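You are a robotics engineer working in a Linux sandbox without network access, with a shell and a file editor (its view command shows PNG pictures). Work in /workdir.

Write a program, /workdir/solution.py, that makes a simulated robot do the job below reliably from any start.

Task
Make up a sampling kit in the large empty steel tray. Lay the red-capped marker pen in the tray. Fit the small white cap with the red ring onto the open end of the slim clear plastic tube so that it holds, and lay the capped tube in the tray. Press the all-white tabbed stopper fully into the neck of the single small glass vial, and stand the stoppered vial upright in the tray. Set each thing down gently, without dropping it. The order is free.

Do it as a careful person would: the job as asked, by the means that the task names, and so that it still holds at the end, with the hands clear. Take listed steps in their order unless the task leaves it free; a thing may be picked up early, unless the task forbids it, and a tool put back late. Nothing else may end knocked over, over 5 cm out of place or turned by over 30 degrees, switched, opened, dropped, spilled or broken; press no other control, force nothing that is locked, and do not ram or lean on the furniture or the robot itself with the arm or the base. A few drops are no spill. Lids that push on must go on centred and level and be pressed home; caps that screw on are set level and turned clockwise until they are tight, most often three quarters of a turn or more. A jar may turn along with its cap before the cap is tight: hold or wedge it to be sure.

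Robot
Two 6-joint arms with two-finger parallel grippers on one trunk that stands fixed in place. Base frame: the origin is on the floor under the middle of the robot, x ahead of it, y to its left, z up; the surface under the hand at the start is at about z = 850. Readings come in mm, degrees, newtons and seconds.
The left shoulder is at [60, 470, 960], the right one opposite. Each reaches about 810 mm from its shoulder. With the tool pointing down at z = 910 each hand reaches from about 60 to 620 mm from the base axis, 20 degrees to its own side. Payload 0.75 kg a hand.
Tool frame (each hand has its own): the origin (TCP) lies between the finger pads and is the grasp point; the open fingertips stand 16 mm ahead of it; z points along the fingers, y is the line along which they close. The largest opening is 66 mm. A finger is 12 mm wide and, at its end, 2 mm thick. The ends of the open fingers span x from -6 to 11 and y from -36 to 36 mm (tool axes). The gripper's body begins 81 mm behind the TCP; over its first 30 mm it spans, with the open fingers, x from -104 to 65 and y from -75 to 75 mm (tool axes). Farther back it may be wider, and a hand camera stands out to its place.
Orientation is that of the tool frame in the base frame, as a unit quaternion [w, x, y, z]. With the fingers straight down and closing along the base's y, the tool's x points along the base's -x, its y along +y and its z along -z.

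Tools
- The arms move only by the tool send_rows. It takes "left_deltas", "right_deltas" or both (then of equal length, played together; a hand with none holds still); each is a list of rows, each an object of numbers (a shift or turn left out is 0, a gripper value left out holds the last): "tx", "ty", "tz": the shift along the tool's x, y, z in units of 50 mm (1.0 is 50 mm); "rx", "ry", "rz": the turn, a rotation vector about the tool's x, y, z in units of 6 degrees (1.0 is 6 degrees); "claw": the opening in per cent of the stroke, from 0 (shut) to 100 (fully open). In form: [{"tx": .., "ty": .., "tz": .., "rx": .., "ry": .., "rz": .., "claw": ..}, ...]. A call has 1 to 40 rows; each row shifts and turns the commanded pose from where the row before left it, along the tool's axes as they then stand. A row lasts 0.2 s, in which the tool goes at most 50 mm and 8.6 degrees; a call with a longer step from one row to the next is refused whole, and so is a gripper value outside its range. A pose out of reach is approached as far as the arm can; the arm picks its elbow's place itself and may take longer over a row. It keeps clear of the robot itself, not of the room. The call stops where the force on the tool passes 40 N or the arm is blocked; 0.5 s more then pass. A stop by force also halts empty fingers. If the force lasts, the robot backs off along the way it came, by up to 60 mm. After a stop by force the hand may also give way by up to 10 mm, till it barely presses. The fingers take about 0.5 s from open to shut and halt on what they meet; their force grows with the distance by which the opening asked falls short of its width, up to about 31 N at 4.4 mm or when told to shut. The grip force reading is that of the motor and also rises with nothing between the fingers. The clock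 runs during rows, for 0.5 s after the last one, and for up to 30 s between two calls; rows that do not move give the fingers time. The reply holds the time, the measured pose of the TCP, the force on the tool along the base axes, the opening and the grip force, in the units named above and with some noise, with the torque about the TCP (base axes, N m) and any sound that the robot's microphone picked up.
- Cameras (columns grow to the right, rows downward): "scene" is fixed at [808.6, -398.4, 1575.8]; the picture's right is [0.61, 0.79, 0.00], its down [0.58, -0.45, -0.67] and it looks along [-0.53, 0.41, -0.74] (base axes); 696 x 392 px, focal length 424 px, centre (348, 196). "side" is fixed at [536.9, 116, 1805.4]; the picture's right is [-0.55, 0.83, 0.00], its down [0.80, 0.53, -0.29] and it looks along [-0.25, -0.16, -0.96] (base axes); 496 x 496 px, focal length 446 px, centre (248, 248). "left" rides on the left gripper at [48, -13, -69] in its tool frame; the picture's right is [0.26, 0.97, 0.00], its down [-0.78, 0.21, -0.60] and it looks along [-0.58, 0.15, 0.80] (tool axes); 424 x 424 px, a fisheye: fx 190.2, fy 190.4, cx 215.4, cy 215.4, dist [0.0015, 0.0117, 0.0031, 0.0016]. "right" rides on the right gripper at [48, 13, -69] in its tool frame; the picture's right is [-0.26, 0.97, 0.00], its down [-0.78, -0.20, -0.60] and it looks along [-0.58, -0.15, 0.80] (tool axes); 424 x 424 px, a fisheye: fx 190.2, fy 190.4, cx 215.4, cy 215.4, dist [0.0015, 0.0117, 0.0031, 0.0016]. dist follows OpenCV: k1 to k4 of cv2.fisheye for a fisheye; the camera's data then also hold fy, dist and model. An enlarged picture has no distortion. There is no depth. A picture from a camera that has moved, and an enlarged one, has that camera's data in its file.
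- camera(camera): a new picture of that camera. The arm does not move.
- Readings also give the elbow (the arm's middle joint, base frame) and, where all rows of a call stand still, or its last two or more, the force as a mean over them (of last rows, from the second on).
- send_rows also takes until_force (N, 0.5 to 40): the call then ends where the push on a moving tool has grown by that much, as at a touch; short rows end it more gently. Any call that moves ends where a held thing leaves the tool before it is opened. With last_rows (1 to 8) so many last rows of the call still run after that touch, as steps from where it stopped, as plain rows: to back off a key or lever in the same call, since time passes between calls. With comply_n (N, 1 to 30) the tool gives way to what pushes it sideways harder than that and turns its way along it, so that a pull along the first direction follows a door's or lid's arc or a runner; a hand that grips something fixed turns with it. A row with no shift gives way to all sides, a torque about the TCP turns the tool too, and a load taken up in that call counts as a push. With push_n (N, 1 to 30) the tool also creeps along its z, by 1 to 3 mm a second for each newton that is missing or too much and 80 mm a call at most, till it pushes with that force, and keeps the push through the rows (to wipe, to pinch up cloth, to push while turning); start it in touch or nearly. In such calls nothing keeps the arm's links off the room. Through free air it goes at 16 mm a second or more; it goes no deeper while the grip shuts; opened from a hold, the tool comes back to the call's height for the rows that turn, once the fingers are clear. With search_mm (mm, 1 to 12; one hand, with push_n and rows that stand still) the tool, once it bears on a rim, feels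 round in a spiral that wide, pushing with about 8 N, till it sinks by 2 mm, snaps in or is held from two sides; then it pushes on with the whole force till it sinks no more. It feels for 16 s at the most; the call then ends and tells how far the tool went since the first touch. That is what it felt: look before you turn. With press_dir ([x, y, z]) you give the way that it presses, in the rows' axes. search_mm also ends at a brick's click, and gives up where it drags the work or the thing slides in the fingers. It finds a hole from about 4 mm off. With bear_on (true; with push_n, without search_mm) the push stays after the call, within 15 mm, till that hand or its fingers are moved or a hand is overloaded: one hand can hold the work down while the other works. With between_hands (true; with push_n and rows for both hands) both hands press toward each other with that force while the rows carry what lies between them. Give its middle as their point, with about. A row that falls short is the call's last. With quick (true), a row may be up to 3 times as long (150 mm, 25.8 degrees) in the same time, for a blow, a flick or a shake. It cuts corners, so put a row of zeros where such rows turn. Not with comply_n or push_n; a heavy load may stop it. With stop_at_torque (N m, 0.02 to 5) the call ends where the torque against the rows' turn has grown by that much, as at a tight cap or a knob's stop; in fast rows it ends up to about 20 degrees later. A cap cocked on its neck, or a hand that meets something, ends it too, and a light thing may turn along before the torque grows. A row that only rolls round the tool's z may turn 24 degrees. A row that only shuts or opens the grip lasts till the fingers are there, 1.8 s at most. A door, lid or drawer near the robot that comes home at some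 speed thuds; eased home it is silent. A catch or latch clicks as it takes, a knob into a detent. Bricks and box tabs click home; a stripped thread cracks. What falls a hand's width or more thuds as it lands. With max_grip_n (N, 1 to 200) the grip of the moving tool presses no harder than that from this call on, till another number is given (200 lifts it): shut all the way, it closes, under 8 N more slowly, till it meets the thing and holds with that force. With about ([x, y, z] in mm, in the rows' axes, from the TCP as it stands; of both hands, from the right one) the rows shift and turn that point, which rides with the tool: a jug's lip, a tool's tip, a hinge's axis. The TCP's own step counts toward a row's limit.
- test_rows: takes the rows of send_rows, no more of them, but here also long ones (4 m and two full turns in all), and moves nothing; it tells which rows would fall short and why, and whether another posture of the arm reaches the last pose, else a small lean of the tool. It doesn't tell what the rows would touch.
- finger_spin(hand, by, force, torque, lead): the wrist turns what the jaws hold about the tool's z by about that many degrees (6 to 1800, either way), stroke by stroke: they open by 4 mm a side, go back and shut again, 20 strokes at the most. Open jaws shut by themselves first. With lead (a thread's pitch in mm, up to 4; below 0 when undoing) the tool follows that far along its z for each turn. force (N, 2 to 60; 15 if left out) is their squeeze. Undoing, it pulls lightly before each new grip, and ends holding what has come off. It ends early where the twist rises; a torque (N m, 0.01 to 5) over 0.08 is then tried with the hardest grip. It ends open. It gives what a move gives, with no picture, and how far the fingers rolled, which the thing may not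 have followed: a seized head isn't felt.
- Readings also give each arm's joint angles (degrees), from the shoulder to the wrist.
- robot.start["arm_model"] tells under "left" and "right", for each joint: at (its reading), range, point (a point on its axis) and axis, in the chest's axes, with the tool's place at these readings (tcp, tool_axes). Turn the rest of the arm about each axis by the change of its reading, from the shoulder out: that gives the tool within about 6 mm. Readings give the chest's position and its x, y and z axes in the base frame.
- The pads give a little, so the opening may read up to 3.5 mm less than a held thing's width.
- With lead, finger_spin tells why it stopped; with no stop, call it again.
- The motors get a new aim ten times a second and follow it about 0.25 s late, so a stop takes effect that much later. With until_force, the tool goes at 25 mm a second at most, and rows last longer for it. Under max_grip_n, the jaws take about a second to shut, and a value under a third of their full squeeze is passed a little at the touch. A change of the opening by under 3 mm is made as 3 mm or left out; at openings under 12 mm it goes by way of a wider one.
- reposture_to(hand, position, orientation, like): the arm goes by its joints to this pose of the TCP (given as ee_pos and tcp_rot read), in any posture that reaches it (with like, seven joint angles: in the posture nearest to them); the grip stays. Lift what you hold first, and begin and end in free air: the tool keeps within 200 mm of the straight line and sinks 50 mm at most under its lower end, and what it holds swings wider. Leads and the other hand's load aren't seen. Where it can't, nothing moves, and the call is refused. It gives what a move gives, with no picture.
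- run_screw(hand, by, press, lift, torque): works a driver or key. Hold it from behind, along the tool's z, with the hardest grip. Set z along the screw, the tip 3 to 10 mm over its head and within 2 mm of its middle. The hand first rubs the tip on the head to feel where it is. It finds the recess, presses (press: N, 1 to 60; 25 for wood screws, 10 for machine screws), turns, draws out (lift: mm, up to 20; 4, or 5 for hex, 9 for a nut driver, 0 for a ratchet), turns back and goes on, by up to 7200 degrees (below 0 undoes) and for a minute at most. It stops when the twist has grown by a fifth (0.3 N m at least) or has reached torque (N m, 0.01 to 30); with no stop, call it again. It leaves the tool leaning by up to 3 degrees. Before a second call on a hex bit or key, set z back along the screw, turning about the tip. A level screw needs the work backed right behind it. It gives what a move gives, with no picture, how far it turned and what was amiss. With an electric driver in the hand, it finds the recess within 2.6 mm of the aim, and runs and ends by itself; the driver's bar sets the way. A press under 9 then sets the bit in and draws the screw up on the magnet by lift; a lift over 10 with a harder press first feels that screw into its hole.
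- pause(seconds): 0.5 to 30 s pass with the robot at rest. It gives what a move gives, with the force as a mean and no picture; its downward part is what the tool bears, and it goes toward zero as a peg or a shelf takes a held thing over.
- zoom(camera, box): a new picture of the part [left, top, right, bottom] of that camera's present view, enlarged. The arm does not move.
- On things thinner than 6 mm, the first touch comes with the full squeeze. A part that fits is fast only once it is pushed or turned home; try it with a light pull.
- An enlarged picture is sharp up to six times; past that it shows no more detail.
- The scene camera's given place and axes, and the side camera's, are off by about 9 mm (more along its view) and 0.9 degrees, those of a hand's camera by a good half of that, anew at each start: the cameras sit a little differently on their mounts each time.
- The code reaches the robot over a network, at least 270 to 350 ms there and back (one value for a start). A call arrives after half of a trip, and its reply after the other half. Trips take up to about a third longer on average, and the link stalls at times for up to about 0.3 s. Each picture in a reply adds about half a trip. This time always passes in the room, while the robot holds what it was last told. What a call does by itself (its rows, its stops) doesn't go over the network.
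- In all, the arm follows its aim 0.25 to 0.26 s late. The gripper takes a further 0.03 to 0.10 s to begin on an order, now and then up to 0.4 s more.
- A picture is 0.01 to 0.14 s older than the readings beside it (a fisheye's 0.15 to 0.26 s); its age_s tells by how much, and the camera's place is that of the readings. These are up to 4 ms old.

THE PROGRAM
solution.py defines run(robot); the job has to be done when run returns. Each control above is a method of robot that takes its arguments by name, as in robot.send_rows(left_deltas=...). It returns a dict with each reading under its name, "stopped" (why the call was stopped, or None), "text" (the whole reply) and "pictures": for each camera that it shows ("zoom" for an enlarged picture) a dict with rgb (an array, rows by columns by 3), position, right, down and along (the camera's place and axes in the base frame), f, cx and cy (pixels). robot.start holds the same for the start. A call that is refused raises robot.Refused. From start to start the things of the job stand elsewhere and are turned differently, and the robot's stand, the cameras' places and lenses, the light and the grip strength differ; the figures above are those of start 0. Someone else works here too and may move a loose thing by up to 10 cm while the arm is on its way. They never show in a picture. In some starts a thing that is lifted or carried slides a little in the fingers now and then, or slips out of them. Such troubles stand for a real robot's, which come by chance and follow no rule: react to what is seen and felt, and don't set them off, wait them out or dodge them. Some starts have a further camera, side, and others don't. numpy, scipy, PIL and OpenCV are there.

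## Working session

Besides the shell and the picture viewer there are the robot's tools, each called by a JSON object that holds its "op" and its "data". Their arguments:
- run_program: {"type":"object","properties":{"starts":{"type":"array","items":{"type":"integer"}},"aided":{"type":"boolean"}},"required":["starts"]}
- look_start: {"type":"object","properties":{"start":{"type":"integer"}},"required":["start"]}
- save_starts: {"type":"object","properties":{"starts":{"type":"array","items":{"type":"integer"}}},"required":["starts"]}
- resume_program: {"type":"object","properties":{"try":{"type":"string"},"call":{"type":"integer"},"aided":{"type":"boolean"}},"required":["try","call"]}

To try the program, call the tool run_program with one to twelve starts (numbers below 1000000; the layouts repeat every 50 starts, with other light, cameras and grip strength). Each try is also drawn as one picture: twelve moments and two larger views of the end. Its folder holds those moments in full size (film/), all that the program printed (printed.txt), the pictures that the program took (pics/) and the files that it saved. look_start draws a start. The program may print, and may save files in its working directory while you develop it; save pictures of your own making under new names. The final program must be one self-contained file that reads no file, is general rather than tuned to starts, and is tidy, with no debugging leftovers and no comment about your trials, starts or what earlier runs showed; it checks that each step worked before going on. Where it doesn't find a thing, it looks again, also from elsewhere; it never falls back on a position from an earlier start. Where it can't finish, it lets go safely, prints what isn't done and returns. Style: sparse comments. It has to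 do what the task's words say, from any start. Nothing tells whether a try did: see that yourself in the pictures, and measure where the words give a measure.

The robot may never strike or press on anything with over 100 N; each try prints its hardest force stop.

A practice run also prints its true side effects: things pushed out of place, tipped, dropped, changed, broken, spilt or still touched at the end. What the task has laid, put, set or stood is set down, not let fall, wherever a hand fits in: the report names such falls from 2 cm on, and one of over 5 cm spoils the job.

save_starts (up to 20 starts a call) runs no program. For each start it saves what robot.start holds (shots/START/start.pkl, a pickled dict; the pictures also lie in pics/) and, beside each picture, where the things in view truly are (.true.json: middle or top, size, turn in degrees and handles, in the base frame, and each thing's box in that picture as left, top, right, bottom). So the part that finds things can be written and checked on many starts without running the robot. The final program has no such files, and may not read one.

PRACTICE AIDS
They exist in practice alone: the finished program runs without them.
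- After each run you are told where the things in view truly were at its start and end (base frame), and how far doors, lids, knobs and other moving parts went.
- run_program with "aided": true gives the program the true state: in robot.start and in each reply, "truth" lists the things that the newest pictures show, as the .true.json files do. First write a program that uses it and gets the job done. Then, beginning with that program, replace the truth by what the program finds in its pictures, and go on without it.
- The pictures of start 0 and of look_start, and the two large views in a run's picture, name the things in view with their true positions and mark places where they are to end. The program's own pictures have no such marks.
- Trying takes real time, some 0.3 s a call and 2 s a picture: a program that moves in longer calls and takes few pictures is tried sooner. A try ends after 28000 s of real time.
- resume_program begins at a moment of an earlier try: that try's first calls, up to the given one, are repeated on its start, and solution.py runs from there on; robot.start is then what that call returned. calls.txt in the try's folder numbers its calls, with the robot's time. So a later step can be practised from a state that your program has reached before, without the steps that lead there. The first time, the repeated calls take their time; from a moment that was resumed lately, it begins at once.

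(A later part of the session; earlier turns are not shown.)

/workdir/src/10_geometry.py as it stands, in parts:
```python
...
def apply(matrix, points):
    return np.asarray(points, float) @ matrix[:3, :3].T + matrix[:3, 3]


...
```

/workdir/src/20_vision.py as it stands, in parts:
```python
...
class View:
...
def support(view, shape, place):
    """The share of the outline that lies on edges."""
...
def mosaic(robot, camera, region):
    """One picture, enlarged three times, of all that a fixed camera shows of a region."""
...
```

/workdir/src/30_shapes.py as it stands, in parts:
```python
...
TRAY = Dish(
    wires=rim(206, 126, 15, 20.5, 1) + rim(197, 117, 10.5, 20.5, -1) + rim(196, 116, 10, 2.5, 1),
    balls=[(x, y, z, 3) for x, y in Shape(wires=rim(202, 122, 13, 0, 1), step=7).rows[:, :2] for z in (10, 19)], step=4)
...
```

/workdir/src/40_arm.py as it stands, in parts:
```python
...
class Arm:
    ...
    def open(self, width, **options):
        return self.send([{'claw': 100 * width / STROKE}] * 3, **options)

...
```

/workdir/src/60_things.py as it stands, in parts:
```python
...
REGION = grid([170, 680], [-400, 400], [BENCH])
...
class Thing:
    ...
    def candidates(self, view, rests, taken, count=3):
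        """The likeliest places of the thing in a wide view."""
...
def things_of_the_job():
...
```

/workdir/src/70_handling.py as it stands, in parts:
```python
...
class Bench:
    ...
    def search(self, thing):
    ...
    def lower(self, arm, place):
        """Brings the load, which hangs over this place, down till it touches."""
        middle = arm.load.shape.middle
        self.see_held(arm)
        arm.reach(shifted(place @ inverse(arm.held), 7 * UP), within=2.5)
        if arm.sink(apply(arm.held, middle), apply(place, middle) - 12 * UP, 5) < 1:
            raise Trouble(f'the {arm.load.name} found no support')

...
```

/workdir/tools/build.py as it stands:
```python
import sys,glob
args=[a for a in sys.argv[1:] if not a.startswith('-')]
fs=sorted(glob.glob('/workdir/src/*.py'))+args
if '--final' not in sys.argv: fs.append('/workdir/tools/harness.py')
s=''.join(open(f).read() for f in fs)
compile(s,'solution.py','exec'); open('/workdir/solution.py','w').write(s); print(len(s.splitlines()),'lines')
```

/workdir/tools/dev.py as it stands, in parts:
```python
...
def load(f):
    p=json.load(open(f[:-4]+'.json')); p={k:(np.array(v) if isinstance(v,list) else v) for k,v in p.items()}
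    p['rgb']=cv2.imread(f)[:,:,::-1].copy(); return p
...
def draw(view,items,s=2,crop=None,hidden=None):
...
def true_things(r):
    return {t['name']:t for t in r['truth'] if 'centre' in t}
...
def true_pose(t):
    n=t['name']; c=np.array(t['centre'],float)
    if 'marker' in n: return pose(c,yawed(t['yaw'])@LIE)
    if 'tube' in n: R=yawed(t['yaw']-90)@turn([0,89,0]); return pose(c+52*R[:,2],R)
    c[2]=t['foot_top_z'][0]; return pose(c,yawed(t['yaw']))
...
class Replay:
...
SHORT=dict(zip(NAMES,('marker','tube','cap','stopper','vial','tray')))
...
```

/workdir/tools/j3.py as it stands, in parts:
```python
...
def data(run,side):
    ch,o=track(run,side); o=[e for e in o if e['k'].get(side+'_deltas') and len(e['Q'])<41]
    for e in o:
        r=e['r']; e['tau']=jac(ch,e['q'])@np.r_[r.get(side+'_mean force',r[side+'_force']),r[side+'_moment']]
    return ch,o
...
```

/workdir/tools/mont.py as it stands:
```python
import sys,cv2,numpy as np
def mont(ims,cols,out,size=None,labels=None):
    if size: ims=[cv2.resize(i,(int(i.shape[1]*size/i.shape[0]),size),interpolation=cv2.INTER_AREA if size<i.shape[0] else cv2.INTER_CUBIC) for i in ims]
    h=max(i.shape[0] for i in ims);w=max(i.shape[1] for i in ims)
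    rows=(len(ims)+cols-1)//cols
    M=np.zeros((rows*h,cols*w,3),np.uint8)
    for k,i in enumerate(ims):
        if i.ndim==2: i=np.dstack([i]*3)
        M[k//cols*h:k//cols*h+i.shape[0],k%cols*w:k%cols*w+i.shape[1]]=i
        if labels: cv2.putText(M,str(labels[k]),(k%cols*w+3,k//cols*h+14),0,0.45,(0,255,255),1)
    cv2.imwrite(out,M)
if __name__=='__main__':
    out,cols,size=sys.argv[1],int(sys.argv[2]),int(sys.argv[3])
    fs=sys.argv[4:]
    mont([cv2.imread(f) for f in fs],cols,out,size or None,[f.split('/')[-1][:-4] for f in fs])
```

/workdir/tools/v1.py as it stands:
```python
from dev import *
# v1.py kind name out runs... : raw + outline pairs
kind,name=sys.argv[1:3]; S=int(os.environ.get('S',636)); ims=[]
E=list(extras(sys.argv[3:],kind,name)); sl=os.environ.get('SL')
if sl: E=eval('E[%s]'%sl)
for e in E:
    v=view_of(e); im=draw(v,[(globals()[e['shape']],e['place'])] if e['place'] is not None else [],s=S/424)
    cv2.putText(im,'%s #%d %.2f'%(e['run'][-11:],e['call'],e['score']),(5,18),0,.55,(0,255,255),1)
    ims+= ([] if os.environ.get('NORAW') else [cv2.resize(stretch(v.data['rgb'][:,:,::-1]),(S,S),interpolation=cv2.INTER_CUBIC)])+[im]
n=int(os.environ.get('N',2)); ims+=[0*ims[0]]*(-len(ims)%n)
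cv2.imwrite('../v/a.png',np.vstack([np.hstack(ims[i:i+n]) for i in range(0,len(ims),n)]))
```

```bash
cd /workdir; cat runs/027_start1/diag.txt
```

```text
#0 t442 STEP ['cap the tube']
#0 t442 CHECKPOINT 1
#0 t442 plan tube 1.4 left [271.  70. 856.] tilt 14 -> [299. -76. 931.] tilt 75 True
#0 t442 plan cap 0.0 right [249. -52. 868.] tilt 0 -> [ 358. -132.  964.] tilt 0 True
#0 t442 plan tube 2.6 left [294.  70. 855.] tilt 1 -> [294.  14. 855.] tilt 1 False
#0 t442 plan cap 0.2 left [250. -53. 868.] tilt 12 -> [301.  65. 964.] tilt 12 True
#0 t442 plan tube 1.5 left [271.  70. 856.] tilt 14 -> [ 338. -106.  931.] tilt 75 True
#0 t442 plan cap 0.0 right [249. -52. 868.] tilt 0 -> [ 358. -132.  964.] tilt 0 True
#4 t451 look r cap (10,) 0.69 moved [ 0.  -0.3  0. ] err [-0.5 -2.4  1.2] tilt 0.4/0
#6 t454 look r cap (5,) 0.63 moved [-0.   0.2 -0.2] err [-0.5 -2.2  1. ] tilt 0.5/0
#10 t462 held r cap w16.5 0.66 moved [0.5 0.2 0.1] [-1.1  0.3  0. ] err [-0.8 -2.8  0.2] tilt 1.1/0
#10 t462 plan cap 0.0 right False -> [ 359. -131.  964.] tilt 1 True
#10 t462 plan tube 1.4 left [271.  70. 856.] tilt 14 -> [279. -57. 931.] tilt 75 True
#16 t482 look l tube (10,) 0.71 moved [-0.4 -1.   0.9] err [ 1.3 -3.4  1.7] tilt 88.9/89
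#18 t485 look l tube (5,) 0.69 moved [ 0.1 -0.3 -0.5] err [ 1.4 -3.7  1.1] tilt 88.9/89
#23 t495 held l tube w16.9 0.72 moved [1.  0.1 0.1] [-0.1 -1.  -0.2] err [ 1.  -3.  -0.2] tilt 88.0/89
#23 t495 plan tube 1.0 left False -> [278. -57. 932.] tilt 74 True
#23 t495 meeting left [274.6  -58.02 954.  ] tilt 74 cam down [-47.  54.  64. -78.  79. 116.] [ 62.  32.  65.   4.  81. -36.]
#27 t508 held l tube w16.9 0.66 moved [-0.2  0.2 -0.1] [-0.2  0.4 -0. ] err [ 1.7 -2.  -0.3] tilt 0.4/1
#49 t550 sink l 5 left 12.2 n 21 miss [-0.16  0.14] max 1.1 push 6.3 [-3.8  2.7 10.4]
#53 t560 held r cap w16.5 0.65 moved [ 0.2 -0.  -0.3] [ 0.4 -0.1 -0. ] err [-0.2 -2.8  1.3] tilt 0.4/1
#54 t560 look r mouth (10,) 0.58 moved [-2.1  0.1  1.5] err [-0.3 -2.   0.8] tilt 0.8/0
#58 t569 held r cap w16.5 0.66 moved [-0. -0.  0.] [ 0.1 -0.   0. ] err [ 0.7 -3.2  1.5] tilt 0.6/0
#59 t569 look r mouth (4,) 0.58 moved [ 0.3 -0.   0.6] err [-1.  -2.   1.3] tilt 0.8/0
#75 t601 sink r 6 left 6.9 n 16 miss [-0.23 -0.17] max 0.8 push 6.7 [-3.  -4.9  1.9]
#79 t607 held r cap w16.5 0.69 moved [-0.  -0.   0.1] [0.1 0.  0.4] err [ 0.5 -3.4  0.9] tilt 0.9/0
#80 t607 look r mouth (10,) 0.59 moved [0.1 0.1 0.8] err [-0.9 -2.9  1.1] tilt 0.8/0
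#82 t612 held r cap w16.5 0.69 moved [ 0.  0. -0.] [-0. -0.  0.] err [ 0.3 -2.9  1.3] tilt 0.8/0
#83 t612 look r mouth (4,) 0.60 moved [0.  0.1 0.3] err [-0.9 -2.8  1.4] tilt 0.8/0
#104 t653 sink r 6 left 3.5 n 21 miss [0.24 0.13] max 1.4 push 6.9 [ -5.8 -10.2   4.1]
#107 t658 held r cap w16.5 0.67 moved [ 0.  0. -0.] [ 0.  -0.   0.4] err [ 0.2 -3.7  0.7] tilt 0.7/0
#108 t658 look r mouth (10,) 0.60 moved [-0.5 -0.6 -0.9] err [-0.4 -2.5  1.5] tilt 0.8/0
#112 t666 held r cap w16.5 0.67 moved [ 0.  0. -0.] [ 0. -0.  0.] err [ 0.9 -3.3  0.9] tilt 0.7/0
#113 t666 look r mouth (4,) 0.60 moved [0.5 0.2 0.3] err [-1.  -2.3  1.8] tilt 0.8/0
#133 t706 sink r 6 left -1.8 n 20 miss [0.75 0.46] max 1.0 push 0.0 [-0.9 -2.2  7.2]
#144 t726 SOUND snap
#159 t754 sink r 22 left 1.2 n 26 miss [0.3  0.11] max 0.4 push 19.6 [ 1.6  6.  33.4]
#163 t766 STEP ['lay the tube in the tray']
#163 t766 CHECKPOINT 2
#163 t766 plan tube 1.9 left False -> [304.  24. 856.] tilt 15 False
#167 t778 held l tube w16.9 0.67 moved [-0.   0.   0.4] [-0.2  0.   0.3] err [ 1.5 -3.7  0. ] tilt 89.0/89
#189 t820 sink l 5 left 12.0 n 19 miss [-0.31 -0.21] max 1.3 push 5.6 [ 0.6 -3.3 12.2]
#192 t826 look l tube (12,) 0.72 moved [-0.1 -0.5  0.5] err [ 0.9 -3.7  1.3] tilt 89.1/89
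#192 t826 plan tube 0.5 right [305.  25. 856.] tilt 14 -> [ 508. -168.  856.] tilt 14 True
#198 t845 look r tube (10,) 0.65 moved [-1.5  0.8  0.7] err [-0.6 -2.9  1.9] tilt 88.8/89
#201 t850 look r tube (5,) 0.65 moved [ 0.1 -0.2 -0.2] err [-0.5 -3.1  1.7] tilt 88.8/89
#207 t862 held r tube w16.9 0.61 moved [0.5 0.3 0.2] [-0.3  0.4 -0.3] err [-0.6 -2.5  1.3] tilt 88.1/89
#207 t862 plan tube 0.4 right False -> [ 508. -168.  855.] tilt 14 True
#211 t873 look r tray (6,) 0.64 moved [ 0.3 -0.4  0.6] err [-0.6 -3.2 -0.3] tilt 0.3/0
#212 t873 held r tube w16.9 0.61 moved [-0.2 -0.  -0.2] [-0.1 -0.5  0.1] err [ 0.  -3.4 -1.3] tilt 89.2/89
#231 t911 sink r 5 left 11.3 n 17 miss [-0.5  -0.32] max 1.1 push 5.5 [-8.6 -3.8  8.3]
#234 t915 look r tube (12,) 0.55 moved [ 1.   0.3 -2.4] err [-0.1 -3.2 -1.3] tilt 89.1/89
#234 t915 STEP ['stopper the vial']
#234 t915 CHECKPOINT 3
#234 t915 plan stopper 0.0 right [ 267. -152.  859.] tilt 0 -> [ 361. -219.  923.] tilt 0 True
#238 t923 look r stopper (10,) 0.68 moved [ 0.3  0.3 -0.3] err [ 0.3 -1.3 -1.8] tilt 0.1/0
#241 t928 look r stopper (5,) 0.54 moved [-0.1 -0.2  0.2] err [ 0.2 -1.5 -1.6] tilt 0.1/0
#246 t937 held r stopper w18.0 0.48 moved [ 0.6 -0.2 -0.2] [-1.  -0.9  0.2] err [ 0.6 -1.5 -0.9] tilt 1.3/0
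#246 t937 plan stopper 0.0 right False -> [ 361. -219.  922.] tilt 1 True
#250 t945 held r stopper w18.0 0.53 moved [-0.  0.  0.] [-0.4  0.4 -0. ] err [ 1.3 -3.  -1.9] tilt 0.7/1
#251 t945 look r vial (10,) 0.79 moved [-0.1 -0.1  0.5] err [ 0.1 -2.8 -1.3] tilt 0.9/0
#253 t950 held r stopper w18.0 0.46 moved [-0. -0.  0.] [-0.  -0.2 -0. ] err [ 1.4 -2.5 -1.9] tilt 0.2/1
#254 t950 look r vial (4,) 0.80 moved [ 0.   0.2 -0.2] err [ 0.2 -2.6 -1.5] tilt 0.8/0
#273 t987 sink r 6 left -0.8 n 19 miss [-0.16 -0.63] max 1.2 push 0.0 [-4.2 -2.6  1.9]
#276 t991 look r vial (6,) 0.67 moved [-0.8 -0.9  2.3] err [-0.6 -2.5  0.8] tilt 0.5/0
#302 t1041 sink r 12 left 4.4 n 22 miss [0.14 0.12] max 1.6 push 13.9 [ 2.6  2.9 21.5]
#305 t1046 look r vial (6,) 0.65 moved [ 0.5 -0.3 -1.1] err [-0.1 -2.8 -0.3] tilt 0.5/0
#305 t1046 STEP ['stand the vial in the tray']
#305 t1046 CHECKPOINT 4
#305 t1046 plan vial 2.0 right [ 364. -220.  869.] tilt 30 -> [568. -76. 871.] tilt 30 True
#309 t1056 look r vial (10,) 0.68 moved [1.2 0.3 0.1] err [ 1.2 -2.5 -0.2] tilt 0.7/0
#311 t1060 look r vial (5,) 0.67 moved [-0.2 -0.3  0.1] err [ 1.  -2.9 -0.1] tilt 0.7/0
#315 t1067 held r vial w22.4 0.67 moved [ 0.3  0.2 -0.3] [-0.4  1.   0.2] err [ 1.  -3.4 -0.2] tilt 0.9/0
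#315 t1067 plan vial 1.2 right False -> [568. -76. 870.] tilt 31 True
#319 t1079 look r tray (6,) 0.34 moved [-0.1  0.1 -0.1] err [-0.7 -3.1 -0.3] tilt 0.3/0
#320 t1079 held r vial w22.4 0.67 moved [ 0.2  0.  -0.2] [ 0.1 -0.3  0. ] err [ 0.8 -3.  -1.6] tilt 0.2/1
#349 t1136 sink r 5 left 10.8 n 28 miss [0.19 0.08] max 1.7 push 5.5 [-0.7 -0.3  9.3]
#352 t1140 look r vial (12,) 0.63 moved [1.  0.6 0. ] err [ 0.7 -2.  -1.8] tilt 0.3/0
#352 t1140 STEP []
#352 t1140 CHECKPOINT 5
#363 t1166 look r tube (24,) 0.61 moved [-0.3 -0.3  0.6] err [-0.4 -3.4 -0.7] tilt 89.1/89
#364 t1166 look r tube (4,) 0.58 moved [ 0.2  0.2 -0.2] err [-0.2 -3.3 -0.9] tilt 89.2/89
#367 t1174 look r marker (24,) 0.70 moved [-0.7 -0.9  1.5] err [ 1.2 -3.4 -1.7] tilt 89.9/0
#368 t1174 look r marker (4,) 0.69 moved [ 0.1  0.  -0. ] err [ 1.2 -3.4 -1.8] tilt 90.0/0
#371 t1181 look r vial (24,) 0.67 moved [ 0.3  0.2 -0.5] err [ 1.  -1.8 -2.3] tilt 0.2/0
#372 t1181 look r vial (4,) 0.60 moved [ 0.6  0.7 -0.7] err [ 1.7 -1.1 -3. ] tilt 0.1/0
#372 t1181 []
#372 t1181 end; cpu 43
```

View /workdir/runs/027_start1/film.png

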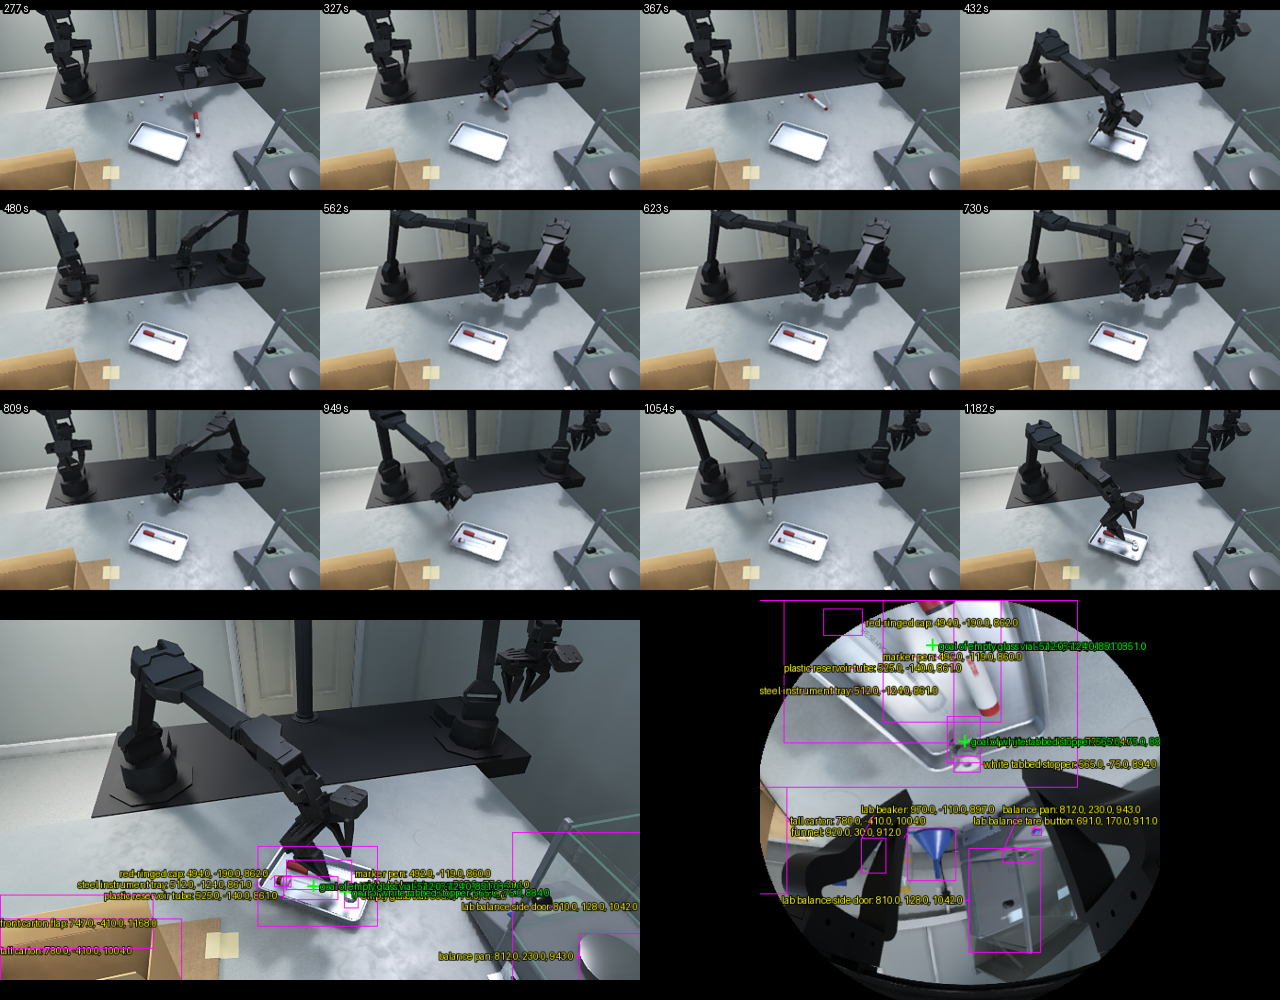

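```bash
cd /workdir && cat > tools/d.py <<'E'
import sys,re,glob
# brief diag
for run in [r for a in sys.argv[1:] for r in sorted(glob.glob('/workdir/runs/'+a+'*'))]:
    print('==',run[14:]); out=[]
    for l in open(run+'/diag.txt'):
        l=l.rstrip(); w=l.split()
        if not l.startswith('#'): print(l); continue
        k=w[2]
        if k in('look','held'):
            sc=float(re.search(r' (\d\.\d\d) moved',l).group(1)); m=re.search(r'err \[(.*?)\] tilt ([\d.]+)/(\d+)',l)
            mv=re.search(r'moved \[(.*?)\]',l); mv=max(abs(float(x)) for x in mv.group(1).split()) if mv else 0
            bad=sc<.44 or (k=='held' and mv>2.5) or (m and max(abs(float(x)) for x in m.group(1).split())>8)
            if bad: print(re.sub(r' +',' ',l))
        elif k=='sink':
            if w[4] in('6','22','12'): print(' '.join(w[:1]+w[2:9]))
        elif k=='plan':
            if 'inf' in l: print(l)
        elif k=='CHECKPOINT': pass
        elif k=='cal': print(' '.join(w[:5]),'max',max(float(x) for x in re.search(r'\[(.*?)\]',l).group(1).split()))
        else: print(re.sub(r' +',' ',l))
E
sed -i 's/for _ in range(3):\n        try/XX/' src/80_job.py; python3 tools/build.py
```

```text
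1375 lines
```

{"op": "run_program", "data": {"starts": [0,2,3,4], "aided": true}}

```text
start 0: the program ran to its end; ended at 1251 s after 597 calls; force stops 0; side effects: none; picture: runs/028_start0/film.png
truly, at the start (base frame, mm): marker pen middle [444.0, 230.0, 859.0], turned 2.0 degrees; steel instrument tray top [542.0, -21.0, 851.0], turned -36.0 degrees; plastic reservoir tube middle [348.0, 72.0, 859.0], turned -91.0 degrees; white tabbed stopper middle [356.0, -288.0, 860.0], turned 42.0 degrees; vial neck top [453.0, -295.0, 882.0], turned -68.0 degrees; empty glass vial middle [453.0, -295.0, 872.0], turned -68.0 degrees; red-ringed cap middle [300.0, -50.0, 864.0], turned -90.0 degrees; steel instrument tray middle [542.0, -21.0, 861.0], turned -36.0 degrees
truly, at the end (base frame, mm): marker pen middle [343.0, 121.0, 859.0], turned -17.0 degrees; steel instrument tray top [542.0, -21.0, 851.0], turned -36.0 degrees; plastic reservoir tube middle [348.0, 72.0, 859.0], turned -91.0 degrees; white tabbed stopper middle [356.0, -288.0, 860.0], turned 42.0 degrees; vial neck top [453.0, -295.0, 882.0], turned -68.0 degrees; empty glass vial middle [453.0, -295.0, 872.0], turned -68.0 degrees; red-ringed cap middle [300.0, -50.0, 864.0], turned -90.0 degrees; steel instrument tray middle [542.0, -21.0, 861.0], turned -36.0 degrees; lab balance tare button middle [741.0, 170.0, 911.0], slid to -0.0 (shut 0.0, open 2.0)
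truly, parts that move: lab balance tare button slides from 0 (shut) to 2 (open) mm: -0 at the start, -0 to -0 on the way, -0 at the end; lab balance side door slides from 0 (shut) to 108 (open) mm: 0 at the start, 0 to 0 on the way, 0 at the end; front carton flap turns from 0 (shut) to 180 (open) degrees: 104 at the start, 104 to 104 on the way, 104 at the end; back carton flap turns from 0 (shut) to 180 (open) degrees: 104 at the start, 104 to 104 on the way, 104 at the end; second drawer slides from 0 (shut) to 455 (open) mm: 0 at the start, 0 to 0 on the way, 0 at the end
Starting over: no way to move the marker.
Starting over: no way to move the marker.
Starting over: no way to move the marker.
Not done: lay the marker in the tray; cap the tube; lay the tube in the tray; stopper the vial; stand the vial in the tray

start 2: the program ran to its end; ended at 720 s after 298 calls; force stops 0; side effects: none; picture: runs/028_start2/film.png
truly, at the start (base frame, mm): marker pen middle [369.0, 187.0, 859.0], turned 74.0 degrees; steel instrument tray top [543.0, -82.0, 851.0], turned -178.0 degrees; plastic reservoir tube middle [298.0, 22.0, 859.0], turned -91.0 degrees; white tabbed stopper middle [209.0, -147.0, 860.0], turned -162.0 degrees; vial neck top [485.0, -190.0, 882.0], turned 76.0 degrees; empty glass vial middle [485.0, -190.0, 872.0], turned 76.0 degrees; red-ringed cap middle [250.0, -100.0, 864.0], turned -90.0 degrees; steel instrument tray middle [543.0, -82.0, 861.0], turned -178.0 degrees
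truly, at the end (base frame, mm): marker pen middle [272.0, 79.0, 859.0], turned 29.0 degrees; steel instrument tray top [543.0, -82.0, 851.0], turned -178.0 degrees; plastic reservoir tube middle [298.0, 22.0, 859.0], turned -91.0 degrees; white tabbed stopper middle [209.0, -147.0, 860.0], turned -162.0 degrees; vial neck top [485.0, -190.0, 882.0], turned 76.0 degrees; empty glass vial middle [485.0, -190.0, 872.0], turned 76.0 degrees; red-ringed cap middle [250.0, -100.0, 864.0], turned -90.0 degrees; steel instrument tray middle [543.0, -82.0, 861.0], turned -178.0 degrees; lab balance tare button middle [691.0, 120.0, 911.0], slid to -0.0 (shut 0.0, open 2.0)
truly, parts that move: lab balance tare button slides from 0 (shut) to 2 (open) mm: -0 at the start, -0 to -0 on the way, -0 at the end; lab balance side door slides from 0 (shut) to 108 (open) mm: 0 at the start, 0 to 0 on the way, 0 at the end; front carton flap turns from 0 (shut) to 180 (open) degrees: 104 at the start, 104 to 104 on the way, 104 at the end; second drawer slides from 0 (shut) to 455 (open) mm: 0 at the start, 0 to 0 on the way, 0 at the end
Starting over: no way to move the marker.
Starting over: no way to move the marker.
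Starting over: no way to move the marker.
Not done: lay the marker in the tray; cap the tube; lay the tube in the tray; stopper the vial; stand the vial in the tray

start 3: the program ran to its end; ended at 1511 s after 699 calls; force stops 0; side effects: none; picture: runs/028_start3/film.png
truly, at the start (base frame, mm): marker pen middle [440.0, 155.0, 859.0], turned -9.0 degrees; steel instrument tray top [515.0, 5.0, 851.0], turned -8.0 degrees; plastic reservoir tube middle [298.0, 72.0, 859.0], turned -91.0 degrees; white tabbed stopper middle [248.0, -263.0, 860.0], turned 17.0 degrees; vial neck top [463.0, -173.0, 882.0], turned -117.0 degrees; empty glass vial middle [463.0, -173.0, 872.0], turned -117.0 degrees; red-ringed cap middle [250.0, -50.0, 864.0], turned -90.0 degrees; steel instrument tray middle [515.0, 5.0, 861.0], turned -8.0 degrees
truly, at the end (base frame, mm): marker pen middle [504.0, 22.0, 860.0], turned -11.0 degrees; steel instrument tray top [515.0, 5.0, 851.0], turned -8.0 degrees; plastic reservoir tube middle [505.0, -16.0, 861.0], turned -98.0 degrees; white tabbed stopper middle [580.0, -32.0, 894.0], turned -5.0 degrees; vial neck top [580.0, -32.0, 884.0], turned -80.0 degrees; empty glass vial middle [580.0, -32.0, 874.0], turned -80.0 degrees
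truly, parts that move: lab balance tare button slides from 0 (shut) to 2 (open) mm: -0 at the start, -0 to -0 on the way, -0 at the end; lab balance side door slides from 0 (shut) to 108 (open) mm: 0 at the start, 0 to 0 on the way, 0 at the end
Starting over: no way to move the marker.

start 4: the program ran to its end; ended at 1490 s after 683 calls; force stops 0; side effects: none; picture: runs/028_start4/film.png
truly, at the start (base frame, mm): marker pen middle [242.0, 224.0, 859.0], turned -52.0 degrees; steel instrument tray top [500.0, 42.0, 851.0], turned -28.0 degrees; plastic reservoir tube middle [298.0, 72.0, 859.0], turned -91.0 degrees; white tabbed stopper middle [289.0, -27.0, 860.0], turned -12.0 degrees; vial neck top [265.0, -256.0, 882.0], turned -12.0 degrees; empty glass vial middle [265.0, -256.0, 872.0], turned -12.0 degrees; red-ringed cap middle [250.0, -50.0, 864.0], turned -90.0 degrees; steel instrument tray middle [500.0, 42.0, 861.0], turned -28.0 degrees
truly, at the end (base frame, mm): marker pen middle [475.0, 11.0, 860.0], turned 154.0 degrees; steel instrument tray top [497.0, 38.0, 851.0], turned -26.0 degrees; plastic reservoir tube middle [526.0, 47.0, 861.0], turned -116.0 degrees; white tabbed stopper middle [442.0, 62.0, 894.0], turned 48.0 degrees; vial neck top [442.0, 62.0, 884.0], turned 78.0 degrees; empty glass vial middle [442.0, 62.0, 874.0], turned 78.0 degrees; red-ringed cap middle [473.0, 73.0, 862.0], turned -116.0 degrees
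truly, parts that move: lab balance tare button slides from 0 (shut) to 2 (open) mm: -0 at the start, -0 to -0 on the way, -0 at the end; lab balance side door slides from 0 (shut) to 108 (open) mm: 0 at the start, 0 to 0 on the way, 0 at the end; front carton flap turns from 0 (shut) to 180 (open) degrees: 104 at the start, 104 to 104 on the way, 104 at the end
Starting over: the marker is not where it was.
Starting over: no way to move the marker.
```

```bash
cd /workdir; python3 tools/d.py 028
```

```text
== 028_start0
#50 t203 cal True 14 max 2.3
#59 t241 look r vial (24,) 0.80 moved [ 1.8 7.6 -4. ] err [-4.5 -8.7 -3.6] tilt 0.7/0
#60 t241 look r vial (4,) 0.74 moved [-0.1 -0.1 0.5] err [-4.6 -8.8 -3.1] tilt 0.8/0
#78 t276 STEP ['lay the marker in the tray']
#229 t562 TROUBLE no way to move the marker
#242 t588 look r vial (24,) 0.81 moved [0.4 0.1 0. ] err [-4.2 -8.8 -3.1] tilt 0.6/0
#243 t588 look r vial (4,) 0.78 moved [-0. 0.1 -0.1] err [-4.2 -8.7 -3.1] tilt 0.8/0
#298 t695 look l marker (12,) 0.78 moved [-0.9 -0.7 -0.1] err [ 0.9 -8.3 -1.5] tilt 90.0/0
#303 t705 look l marker (10,) 0.78 moved [ 0.3 0.1 -0.1] err [ 1.3 -8.2 -1.6] tilt 90.0/0
#305 t708 look l marker (5,) 0.79 moved [-0.1 -0.1 0.6] err [ 1.2 -8.3 -1.1] tilt 89.9/0
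#411 t906 TROUBLE no way to move the marker
#424 t933 look r vial (24,) 0.83 moved [ 0.2 -0.2 -0.4] err [-4.1 -8.9 -3.6] tilt 0.4/0
#425 t933 look r vial (4,) 0.79 moved [-0.3 0.1 0.7] err [-4.4 -8.7 -2.8] tilt 0.8/0
#597 t1250 TROUBLE no way to move the marker
#597 t1250 end; cpu 158
== 028_start2
#49 t201 cal True 14 max 1.7
#72 t269 look l tube (24,) 0.37 moved [-22.9 -0.6 1.6] err [24.4 0.3 2.2] tilt 89.0/89
#73 t269 look l tube (4,) 0.36 moved [ 1.8 -0.2 -1. ] err [26.2 0.2 1.1] tilt 89.0/89
#77 t281 STEP ['lay the marker in the tray']
#232 t581 TROUBLE no way to move the marker
#265 t650 plan marker inf left [238.  58. 859.] tilt 135 -> [538. -81. 863.] tilt 135 True
#265 t650 TROUBLE no way to move the marker
#298 t718 plan marker inf left [238.  58. 859.] tilt 135 -> [613. -38. 863.] tilt 135 True
#298 t718 TROUBLE no way to move the marker
#298 t718 end; cpu 110
== 028_start3
#52 t196 cal True 14 max 1.5
#83 t268 STEP ['lay the marker in the tray']
#226 t542 TROUBLE no way to move the marker
#378 t837 STEP ['cap the tube']
#402 t900 meeting left [286.42 -69.04 954. ] tilt 74 cam down [ -86. 56. 61. 77. 79. -117.] [61. 32. 66. 1. 80. 18.]
#453 sink r 6 left 0.3 n 16
#464 t1027 SOUND snap
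#481 sink r 22 left -1.0 n 28
#485 t1068 STEP ['lay the tube in the tray']
#556 t1220 STEP ['stopper the vial']
#589 sink r 6 left -0.3 n 14
#621 sink r 12 left 7.0 n 25
#624 t1349 STEP ['stand the vial in the tray']
#639 t1384 look r tray (6,) 0.40 moved [-0.2 -1.1 -0.1] err [ 1.8 -6.4 -1. ] tilt 0.2/0
#670 t1440 STEP []
#699 t1510 end; cpu 142
== 028_start4
#49 t200 cal True 14 max 2.0
#56 t234 look r vial (24,) 0.83 moved [17.4 20. -0.8] err [12.2 2.7 -0.4] tilt 0.6/0
#57 t234 look r vial (4,) 0.74 moved [-0.4 -0.5 0.7] err [11.7 2.2 0.4] tilt 0.7/0
#64 t247 look r stopper (24,) 0.71 moved [14.6 21.1 -3.8] err [ 8.1 2.7 -3.8] tilt 0.1/0
#65 t247 look r stopper (4,) 0.71 moved [-0. 0.1 -0. ] err [ 8.1 2.8 -3.9] tilt 0.2/0
#75 t270 STEP ['lay the marker in the tray']
#79 t281 look l marker (10,) 0.09 moved [ 4.1 -3.6 0.3] err [-60.9 57.7 -1.5] tilt 90.0/0
#79 t281 TROUBLE the marker is not where it was
#90 t303 look r vial (24,) 0.86 moved [-0.5 -0.2 -0.3] err [11.2 2. 0.1] tilt 0.5/0
#91 t303 look r vial (4,) 0.80 moved [-0. 0. 0.1] err [11.1 2. 0.1] tilt 0.5/0
#108 t340 look l marker (24,) 0.25 moved [ 42.6 -25. 4.4] err [-22.3 36.3 2.7] tilt 90.0/0
#266 t642 TROUBLE no way to move the marker
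#277 t664 look r vial (24,) 0.87 moved [ 0.1 0.2 -0.4] err [11.2 2.2 -0.2] tilt 0.5/0
#278 t664 look r vial (4,) 0.80 moved [-0.1 0. 0.1] err [11.2 2.2 -0.1] tilt 0.5/0
#385 t889 look l tray (6,) 0.45 moved [ 1.3 0.5 -0.3] err [ -5.1 -17.6 -0.3] tilt 0.1/0
#418 t948 look l marker (12,) 0.69 moved [ 2.4 -2.8 -1.1] err [10.1 -0.1 -4.7] tilt 90.2/18
#418 t948 STEP ['cap the tube']
#443 t1010 meeting left [262.86 -50.51 954. ] tilt 74 cam down [-48. 56. 62. -76. 83. 114.] [ 63. 33. 65. 3. 85. -30.]
#498 sink r 6 left -0.0 n 20
#512 t1143 SOUND snap
#525 sink r 22 left 3.6 n 27
#529 t1178 STEP ['lay the tube in the tray']
#533 t1189 look l tray (6,) 0.49 moved [10.3 11.5 -5.8] err [ 8.1 -2.1 -6.1] tilt 0.1/0
#560 t1237 STEP ['stopper the vial']
#575 t1275 held r stopper w17.8 0.42 moved [-1.1 -0.7 -0.6] [ 2.1 -0.2 0.5] err [ 6.6 2.3 -2.5] tilt 2.2/3
#579 t1284 held r stopper w17.8 0.48 moved [-0. -0.1 0.2] [ 0.6 -0. 0.1] err [11.3 2. 0.3] tilt 0.7/1
#580 t1284 look r vial (10,) 0.80 moved [ 0.3 -0.1 0.5] err [11.4 2.2 0.4] tilt 0.5/0
#582 t1288 held r stopper w17.8 0.51 moved [-0.4 -0.3 1.1] [-0.2 0. 0.5] err [12. 2. -1.1] tilt 0.2/1
#583 t1288 look r vial (4,) 0.80 moved [ 0.1 -0.1 0.1] err [11.5 2.1 0.5] tilt 0.5/0
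#596 sink r 6 left -1.0 n 13
#599 t1317 look r vial (6,) 0.65 moved [-0.4 -0.1 -1.3] err [11.1 2. -0.8] tilt 0.3/0
#618 sink r 12 left 6.9 n 16
#621 t1357 look r vial (6,) 0.73 moved [ 0.7 0.6 -0.3] err [11.8 2.6 -1.1] tilt 0.3/0
#621 t1357 STEP ['stand the vial in the tray']
#626 t1372 look r vial (10,) 0.76 moved [-0.9 -0.6 3. ] err [11. 2. 2.] tilt 0.4/0
#628 t1375 look r vial (5,) 0.71 moved [-0.1 -0. 0. ] err [10.9 2. 2. ] tilt 0.3/0
#632 t1382 held r vial w22.7 0.70 moved [ 0.5 -0.3 -0.5] [-0. -0.7 0. ] err [10.2 2. 1. ] tilt 0.8/0
#663 t1444 STEP []
#673 t1467 look l marker (4,) 0.68 moved [ 2. -0.9 -2.2] err [ 9.9 -0.1 -4.4] tilt 90.2/18
#680 t1482 look l vial (24,) 0.54 moved [ 2.6 -2.3 -1.6] err [ 8.7 1.6 -3.5] tilt 0.3/0
#683 t1490 end; cpu 160
```

```bash
cd /workdir && grep -E "plan|held" runs/028_start0/diag.txt | head -24 | cut -c1-150; grep -E "plan" runs/028_start2/diag.txt | head -12; grep cal runs/028*/diag.txt | cut -c1-200
```

```text
#78 t276 plan marker 5.5 left [445. 223. 853.] tilt 0 -> [360. 125. 854.] tilt 0 False
#88 t296 held l marker w15.7 0.75 moved [-0.4  0.3 -0.4] [ 0.  -1.2  0. ] err [ 1.4 -7.2 -0.9] tilt 89.0/2
#88 t296 plan marker 5.5 left False -> [263.  44. 853.] tilt 1 False
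#92 t308 held l marker w15.7 0.74 moved [0.1 0.1 0.1] [-0.  -0.3  0. ] err [-0.1 -6.4 -2. ] tilt 89.6/2
#115 t349 plan marker 6.8 left [263.  43. 853.] tilt 0 -> [414. 110. 854.] tilt 0 False
#127 t371 held l marker w15.7 0.74 moved [ 1.1  0.3 -0.4] [-0.3 -0.6 -0.1] err [ 0.4 -6.1 -1.8] tilt 89.4/2
#127 t371 plan marker 5.1 left False -> [262.  39. 855.] tilt 1 False
#131 t380 held l marker w15.7 0.72 moved [0.  0.1 0.1] [-0.  -0.4  0.1] err [-0.4 -6.5 -1.9] tilt 89.8/2
#152 t417 plan marker 7.2 left [263.  36. 852.] tilt 0 -> [367. 113. 854.] tilt 0 False
#164 t438 held l marker w15.7 0.75 moved [ 0.6  0.3 -0.2] [-0.  -0.8  0. ] err [-0.6 -6.2 -2.3] tilt 89.1/1
#164 t438 plan marker 5.1 left False -> [333. 121. 855.] tilt 1 False
#168 t451 held l marker w15.7 0.70 moved [ 0.1 -0.   0.2] [-0.3 -0.3  0.1] err [-0.2 -6.4 -1.8] tilt 89.8/2
#190 t490 plan marker 6.4 left [334. 121. 853.] tilt 0 -> [269.   8. 854.] tilt 0 False
#201 t510 held l marker w15.7 0.75 moved [ 0.1  0.2 -0.3] [ 0. -1. -0.] err [-0.1 -6.  -1.9] tilt 89.1/0
#201 t510 plan marker 5.2 left False -> [390. 104. 854.] tilt 1 False
#205 t519 held l marker w15.7 0.70 moved [0. 0. 0.] [-0.1 -0.2  0. ] err [-0.2 -6.4 -1.9] tilt 89.7/1
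#261 t623 plan marker 6.7 left [389. 104. 852.] tilt 0 -> [266.  27. 854.] tilt 0 False
#271 t642 held l marker w15.7 0.75 moved [0.1 0.3 0.2] [ 0.  -1.  -0.1] err [-0.3 -6.  -1.7] tilt 89.0/0
#271 t642 plan marker 5.0 left False -> [418. 101. 855.] tilt 1 False
#275 t654 held l marker w15.7 0.76 moved [ 0.   0.1 -0. ] [ 0.  -0.1 -0.2] err [ 0.9 -7.4 -1.8] tilt 89.8/1
#298 t695 plan marker 5.8 left [418. 101. 853.] tilt 0 -> [391. 116. 854.] tilt 0 False
#309 t715 held l marker w15.7 0.75 moved [ 1.6  0.2 -0.1] [ 0.  -0.2 -0.1] err [ 0.4 -7.6 -1.4] tilt 89.9/1
#309 t715 plan marker 5.8 left False -> [279.  31. 853.] tilt 1 False
#313 t727 held l marker w15.7 0.64 moved [-0.  -0.2  0.1] [0.  0.9 0.1] err [-0.6 -5.7 -1.5] tilt 91.0/2
#77 t281 plan marker 4.9 left [373. 186. 854.] tilt 0 -> [333. 110. 854.] tilt 0 False
#88 t304 plan marker 4.5 left False -> [277. 114. 854.] tilt 0 False
#116 t359 plan marker 6.3 left [277. 116. 853.] tilt 1 -> [359. 112. 854.] tilt 0 False
#129 t384 plan marker 4.6 left False -> [274.  96. 854.] tilt 0 False
#154 t433 plan marker 6.3 left [275.  95. 853.] tilt 0 -> [266. 129. 854.] tilt 0 False
#166 t455 plan marker 4.7 left False -> [322. 119. 856.] tilt 1 False
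#193 t507 plan marker 6.5 left [322. 119. 853.] tilt 1 -> [299. 129. 854.] tilt 0 False
#205 t529 plan marker 4.7 left False -> [276.  80. 855.] tilt 0 False
#265 t650 plan marker inf left [238.  58. 859.] tilt 135 -> [538. -81. 863.] tilt 135 True
#298 t718 plan marker inf left [238.  58. 859.] tilt 135 -> [613. -38. 863.] tilt 135 True
runs/028_start0/diag.txt:#50 t203 cal True 14 [1.3 0.7 1.3 1.1 1.  1.2 1.  1.2 2.3 1.6 1.7 1.7 1.7 2.1] [-10.69 -28.03  -0.37]
runs/028_start2/diag.txt:#49 t201 cal True 14 [0.7 0.7 1.6 1.  1.4 0.9 1.  1.2 1.2 1.7 1.6 1.3 1.6 1.5] [10.78 11.04 -0.74]
runs/028_start3/diag.txt:#52 t196 cal True 14 [0.4 0.6 0.9 0.8 1.2 0.8 0.8 0.7 0.7 1.  0.8 1.5 1.1 0.7] [-18.49  -0.96  -0.23]
runs/028_start4/diag.txt:#49 t200 cal True 14 [1.7 0.8 1.4 1.5 1.5 0.7 1.7 1.1 1.6 1.4 0.7 0.6 1.2 2. ] [ 12.87 -17.1   -0.12]
```

```bash
cd /workdir/tools && cat > s7.py <<'E'
from dev import *
ims=[]
for run in sys.argv[1:]:
    r=Replay(run); T={SHORT[n]:true_pose(t) for n,t in true_things(r.L[0][2]).items() if n in SHORT}
    for k in range(2):
        v=View(mosaic(r,'scene',REGION)); t=things_of_the_job()[0]
        C=t.candidates(v,t.rests,(),4)
        print(run,k,[((p[:2,3]-T['tray'][:2,3]).round(1),round(support(v,TRAY,p),2)) for p in C])
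        v.data['rgb']=v.data['rgb'].astype(np.uint8); ims.append(draw(v,[(TRAY,C[0])],2,.3))
mont(ims[:2],2,'../v/a.png',600)
E
python3 s7.py ../runs/028_start4 ../runs/028_start0
```

```text
../runs/028_start4 0 [(array([-7.3, 20.3]), 0.45), (array([-9.8, -5.9]), 0.44), (array([-48.4,  41.7]), 0.11), (array([34.3,  5.3]), 0.15)]
../runs/028_start4 1 [(array([-7.2, 20.3]), 0.44), (array([-10.6,  -5.5]), 0.43), (array([-47.9,  41.8]), 0.14), (array([34.2,  5.6]), 0.15)]
../runs/028_start0 0 [(array([ 7.3, 18.1]), 0.49), (array([22.5,  4.1]), 0.25), (array([-45.7,   7.4]), 0.19), (array([ 13.6, -38.9]), 0.16)]
../runs/028_start0 1 [(array([ 7.3, 18.2]), 0.49), (array([22.8,  3.9]), 0.26), (array([-45.6,   7.7]), 0.2), (array([ 13.5, -38.8]), 0.15)]
```

View /workdir/v/a.png

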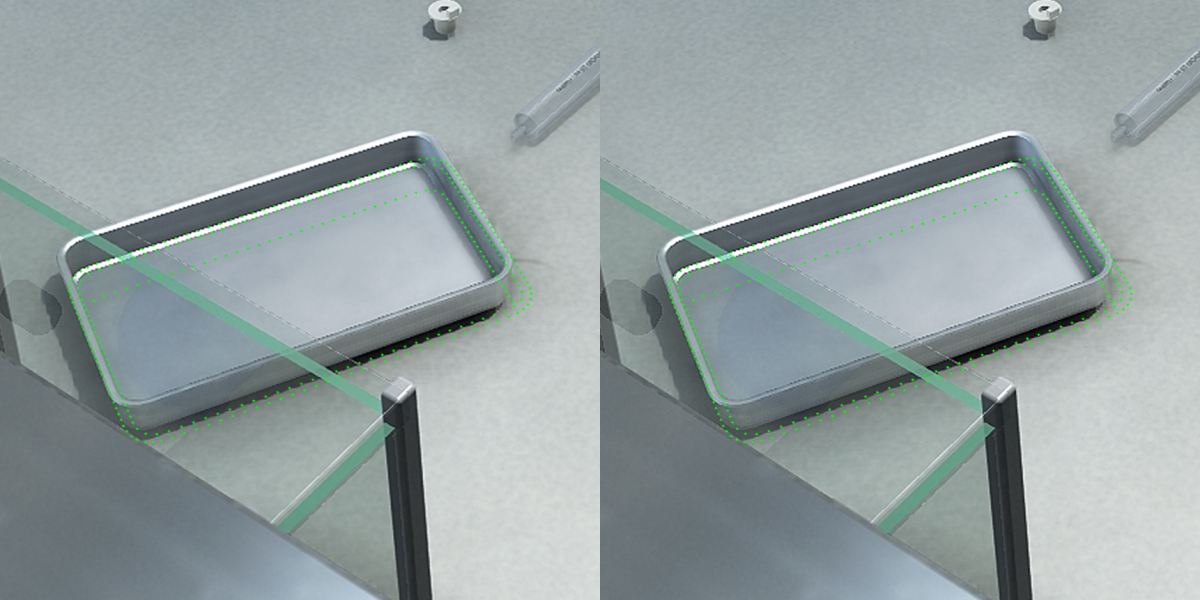

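```bash
cd /workdir/tools && cat > st.py <<'E'
from dev import *
import collections
M={'mouth':-52,'marker':0,'tube':-52,'cap':14,'stopper':10,'vial':22.4,'tray':11}
for run in [r for a in sys.argv[1:] for r in sorted(glob.glob('/workdir/runs/'+a+'*'))]:
    D=collections.defaultdict(list)
    for e in pickle.load(open(run+'/extra.pkl','rb')):
        if e['kind'] in('look','held') and e['truth'] and e['place'] is not None:
            p=e['place'] if e['kind']=='look' else e['hand']@e['place']
            D[e['kind'][0]+':'+e['shape'].lower()].append([e['score'],*(apply(p,[0,0,M[e['name']]])-e['truth']['centre'])])
    print(run[14:],' '.join('%s %.2f/%.2f z%+.1f'%(k,np.min(v,0)[0],np.median(v,0)[0],np.median(v,0)[3]) for k,v in sorted(D.items())))
E
python3 st.py 027 028; grep -A1 "#385" ../runs/028_start4/diag.txt | cut -c1-150; grep "^#41[0-9].*sink" ../runs/028_start4/diag.txt; grep -h "sink . 5" ../runs/028*/diag.txt | awk '{printf "%s ",$7}'; S=480 N=4 NORAW=1 SL=0:40:10 python3 v1.py look marker ../runs/028_start0 ../runs/028_start3
```

```text
027_start1 h:cap 0.65/0.67 z+0.9 h:capped 0.61/0.61 z+0.0 h:stopper 0.46/0.48 z-1.9 h:stoppered 0.67/0.67 z-0.9 h:tube 0.66/0.69 z-0.2 l:cap 0.63/0.66 z+1.1 l:capped 0.55/0.63 z+0.3 l:marker 0.69/0.69 z-1.7 l:mouth 0.58/0.60 z+1.4 l:stopper 0.54/0.61 z-1.7 l:stoppered 0.60/0.67 z-0.3 l:tray 0.34/0.49 z-0.3 l:tube 0.69/0.70 z+1.4 l:vial 0.79/0.80 z-1.4
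028_start0 h:marker 0.64/0.72 z-1.8 l:cap 0.68/0.69 z+0.2 l:marker 0.71/0.74 z-1.7 l:stopper 0.70/0.72 z-3.7 l:tube 0.74/0.75 z+1.6 l:vial 0.74/0.79 z-3.1
028_start2 h:marker 0.67/0.70 z-2.7 l:cap 0.68/0.73 z-1.1 l:marker 0.72/0.77 z-1.8 l:stopper 0.60/0.65 z-2.4 l:tube 0.36/0.62 z+0.5 l:vial 0.74/0.80 z-1.3
028_start3 h:cap 0.68/0.69 z-1.2 h:capped 0.64/0.75 z-1.1 h:marker 0.66/0.72 z-1.7 h:stopper 0.55/0.56 z-2.3 h:stoppered 0.74/0.74 z-0.7 h:tube 0.73/0.79 z-1.3 l:cap 0.75/0.78 z-0.3 l:capped 0.68/0.75 z+0.1 l:marker 0.63/0.72 z-1.6 l:mouth 0.69/0.70 z-0.5 l:stopper 0.72/0.75 z-2.1 l:stoppered 0.63/0.75 z-1.3 l:tray 0.40/0.62 z-0.9 l:tube 0.72/0.73 z+1.6 l:vial 0.77/0.81 z-1.9
028_start4 h:cap 0.69/0.69 z-1.6 h:capped 0.62/0.62 z-0.6 h:marker 0.62/0.68 z-2.4 h:stopper 0.42/0.48 z-1.1 h:stoppered 0.70/0.72 z-0.7 h:tube 0.64/0.70 z-1.0 l:cap 0.72/0.74 z-1.4 l:capped 0.57/0.61 z-0.6 l:marker 0.09/0.71 z-1.9 l:mouth 0.68/0.68 z-0.1 l:stopper 0.53/0.59 z-3.4 l:stoppered 0.49/0.71 z-1.1 l:tray 0.45/0.49 z-1.6 l:tube 0.70/0.72 z+0.8 l:vial 0.74/0.80 z+0.1
#385 t889 look l tray (6,) 0.45 moved [ 1.3  0.5 -0.3] err [ -5.1 -17.6  -0.3] tilt 0.1/0
#386 t889 held l marker w18.9 0.63 moved [-0.7 -0.1  2. ] [ 0.  -0.9  0.2] err [ 7.3  1.8 -2.7] tilt 91.2/1
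#415 t944 sink l 5 left 8.4 n 28 miss [-0.34  0.17] max 1.5 push 5.2 [ 0.2  0.1 10.9]
9.7 9.8 10.2 10.3 10.6 10.0 10.5 10.3 10.1 10.2 10.0 10.5 8.1 8.6 9.2 8.7 10.3 10.4 10.3 10.3 10.2 9.8 10.1 9.8 11.3 11.5 11.5 9.3 9.6 9.8 9.2 8.4 8.4 8.4 10.2 11.8 16.7 
```

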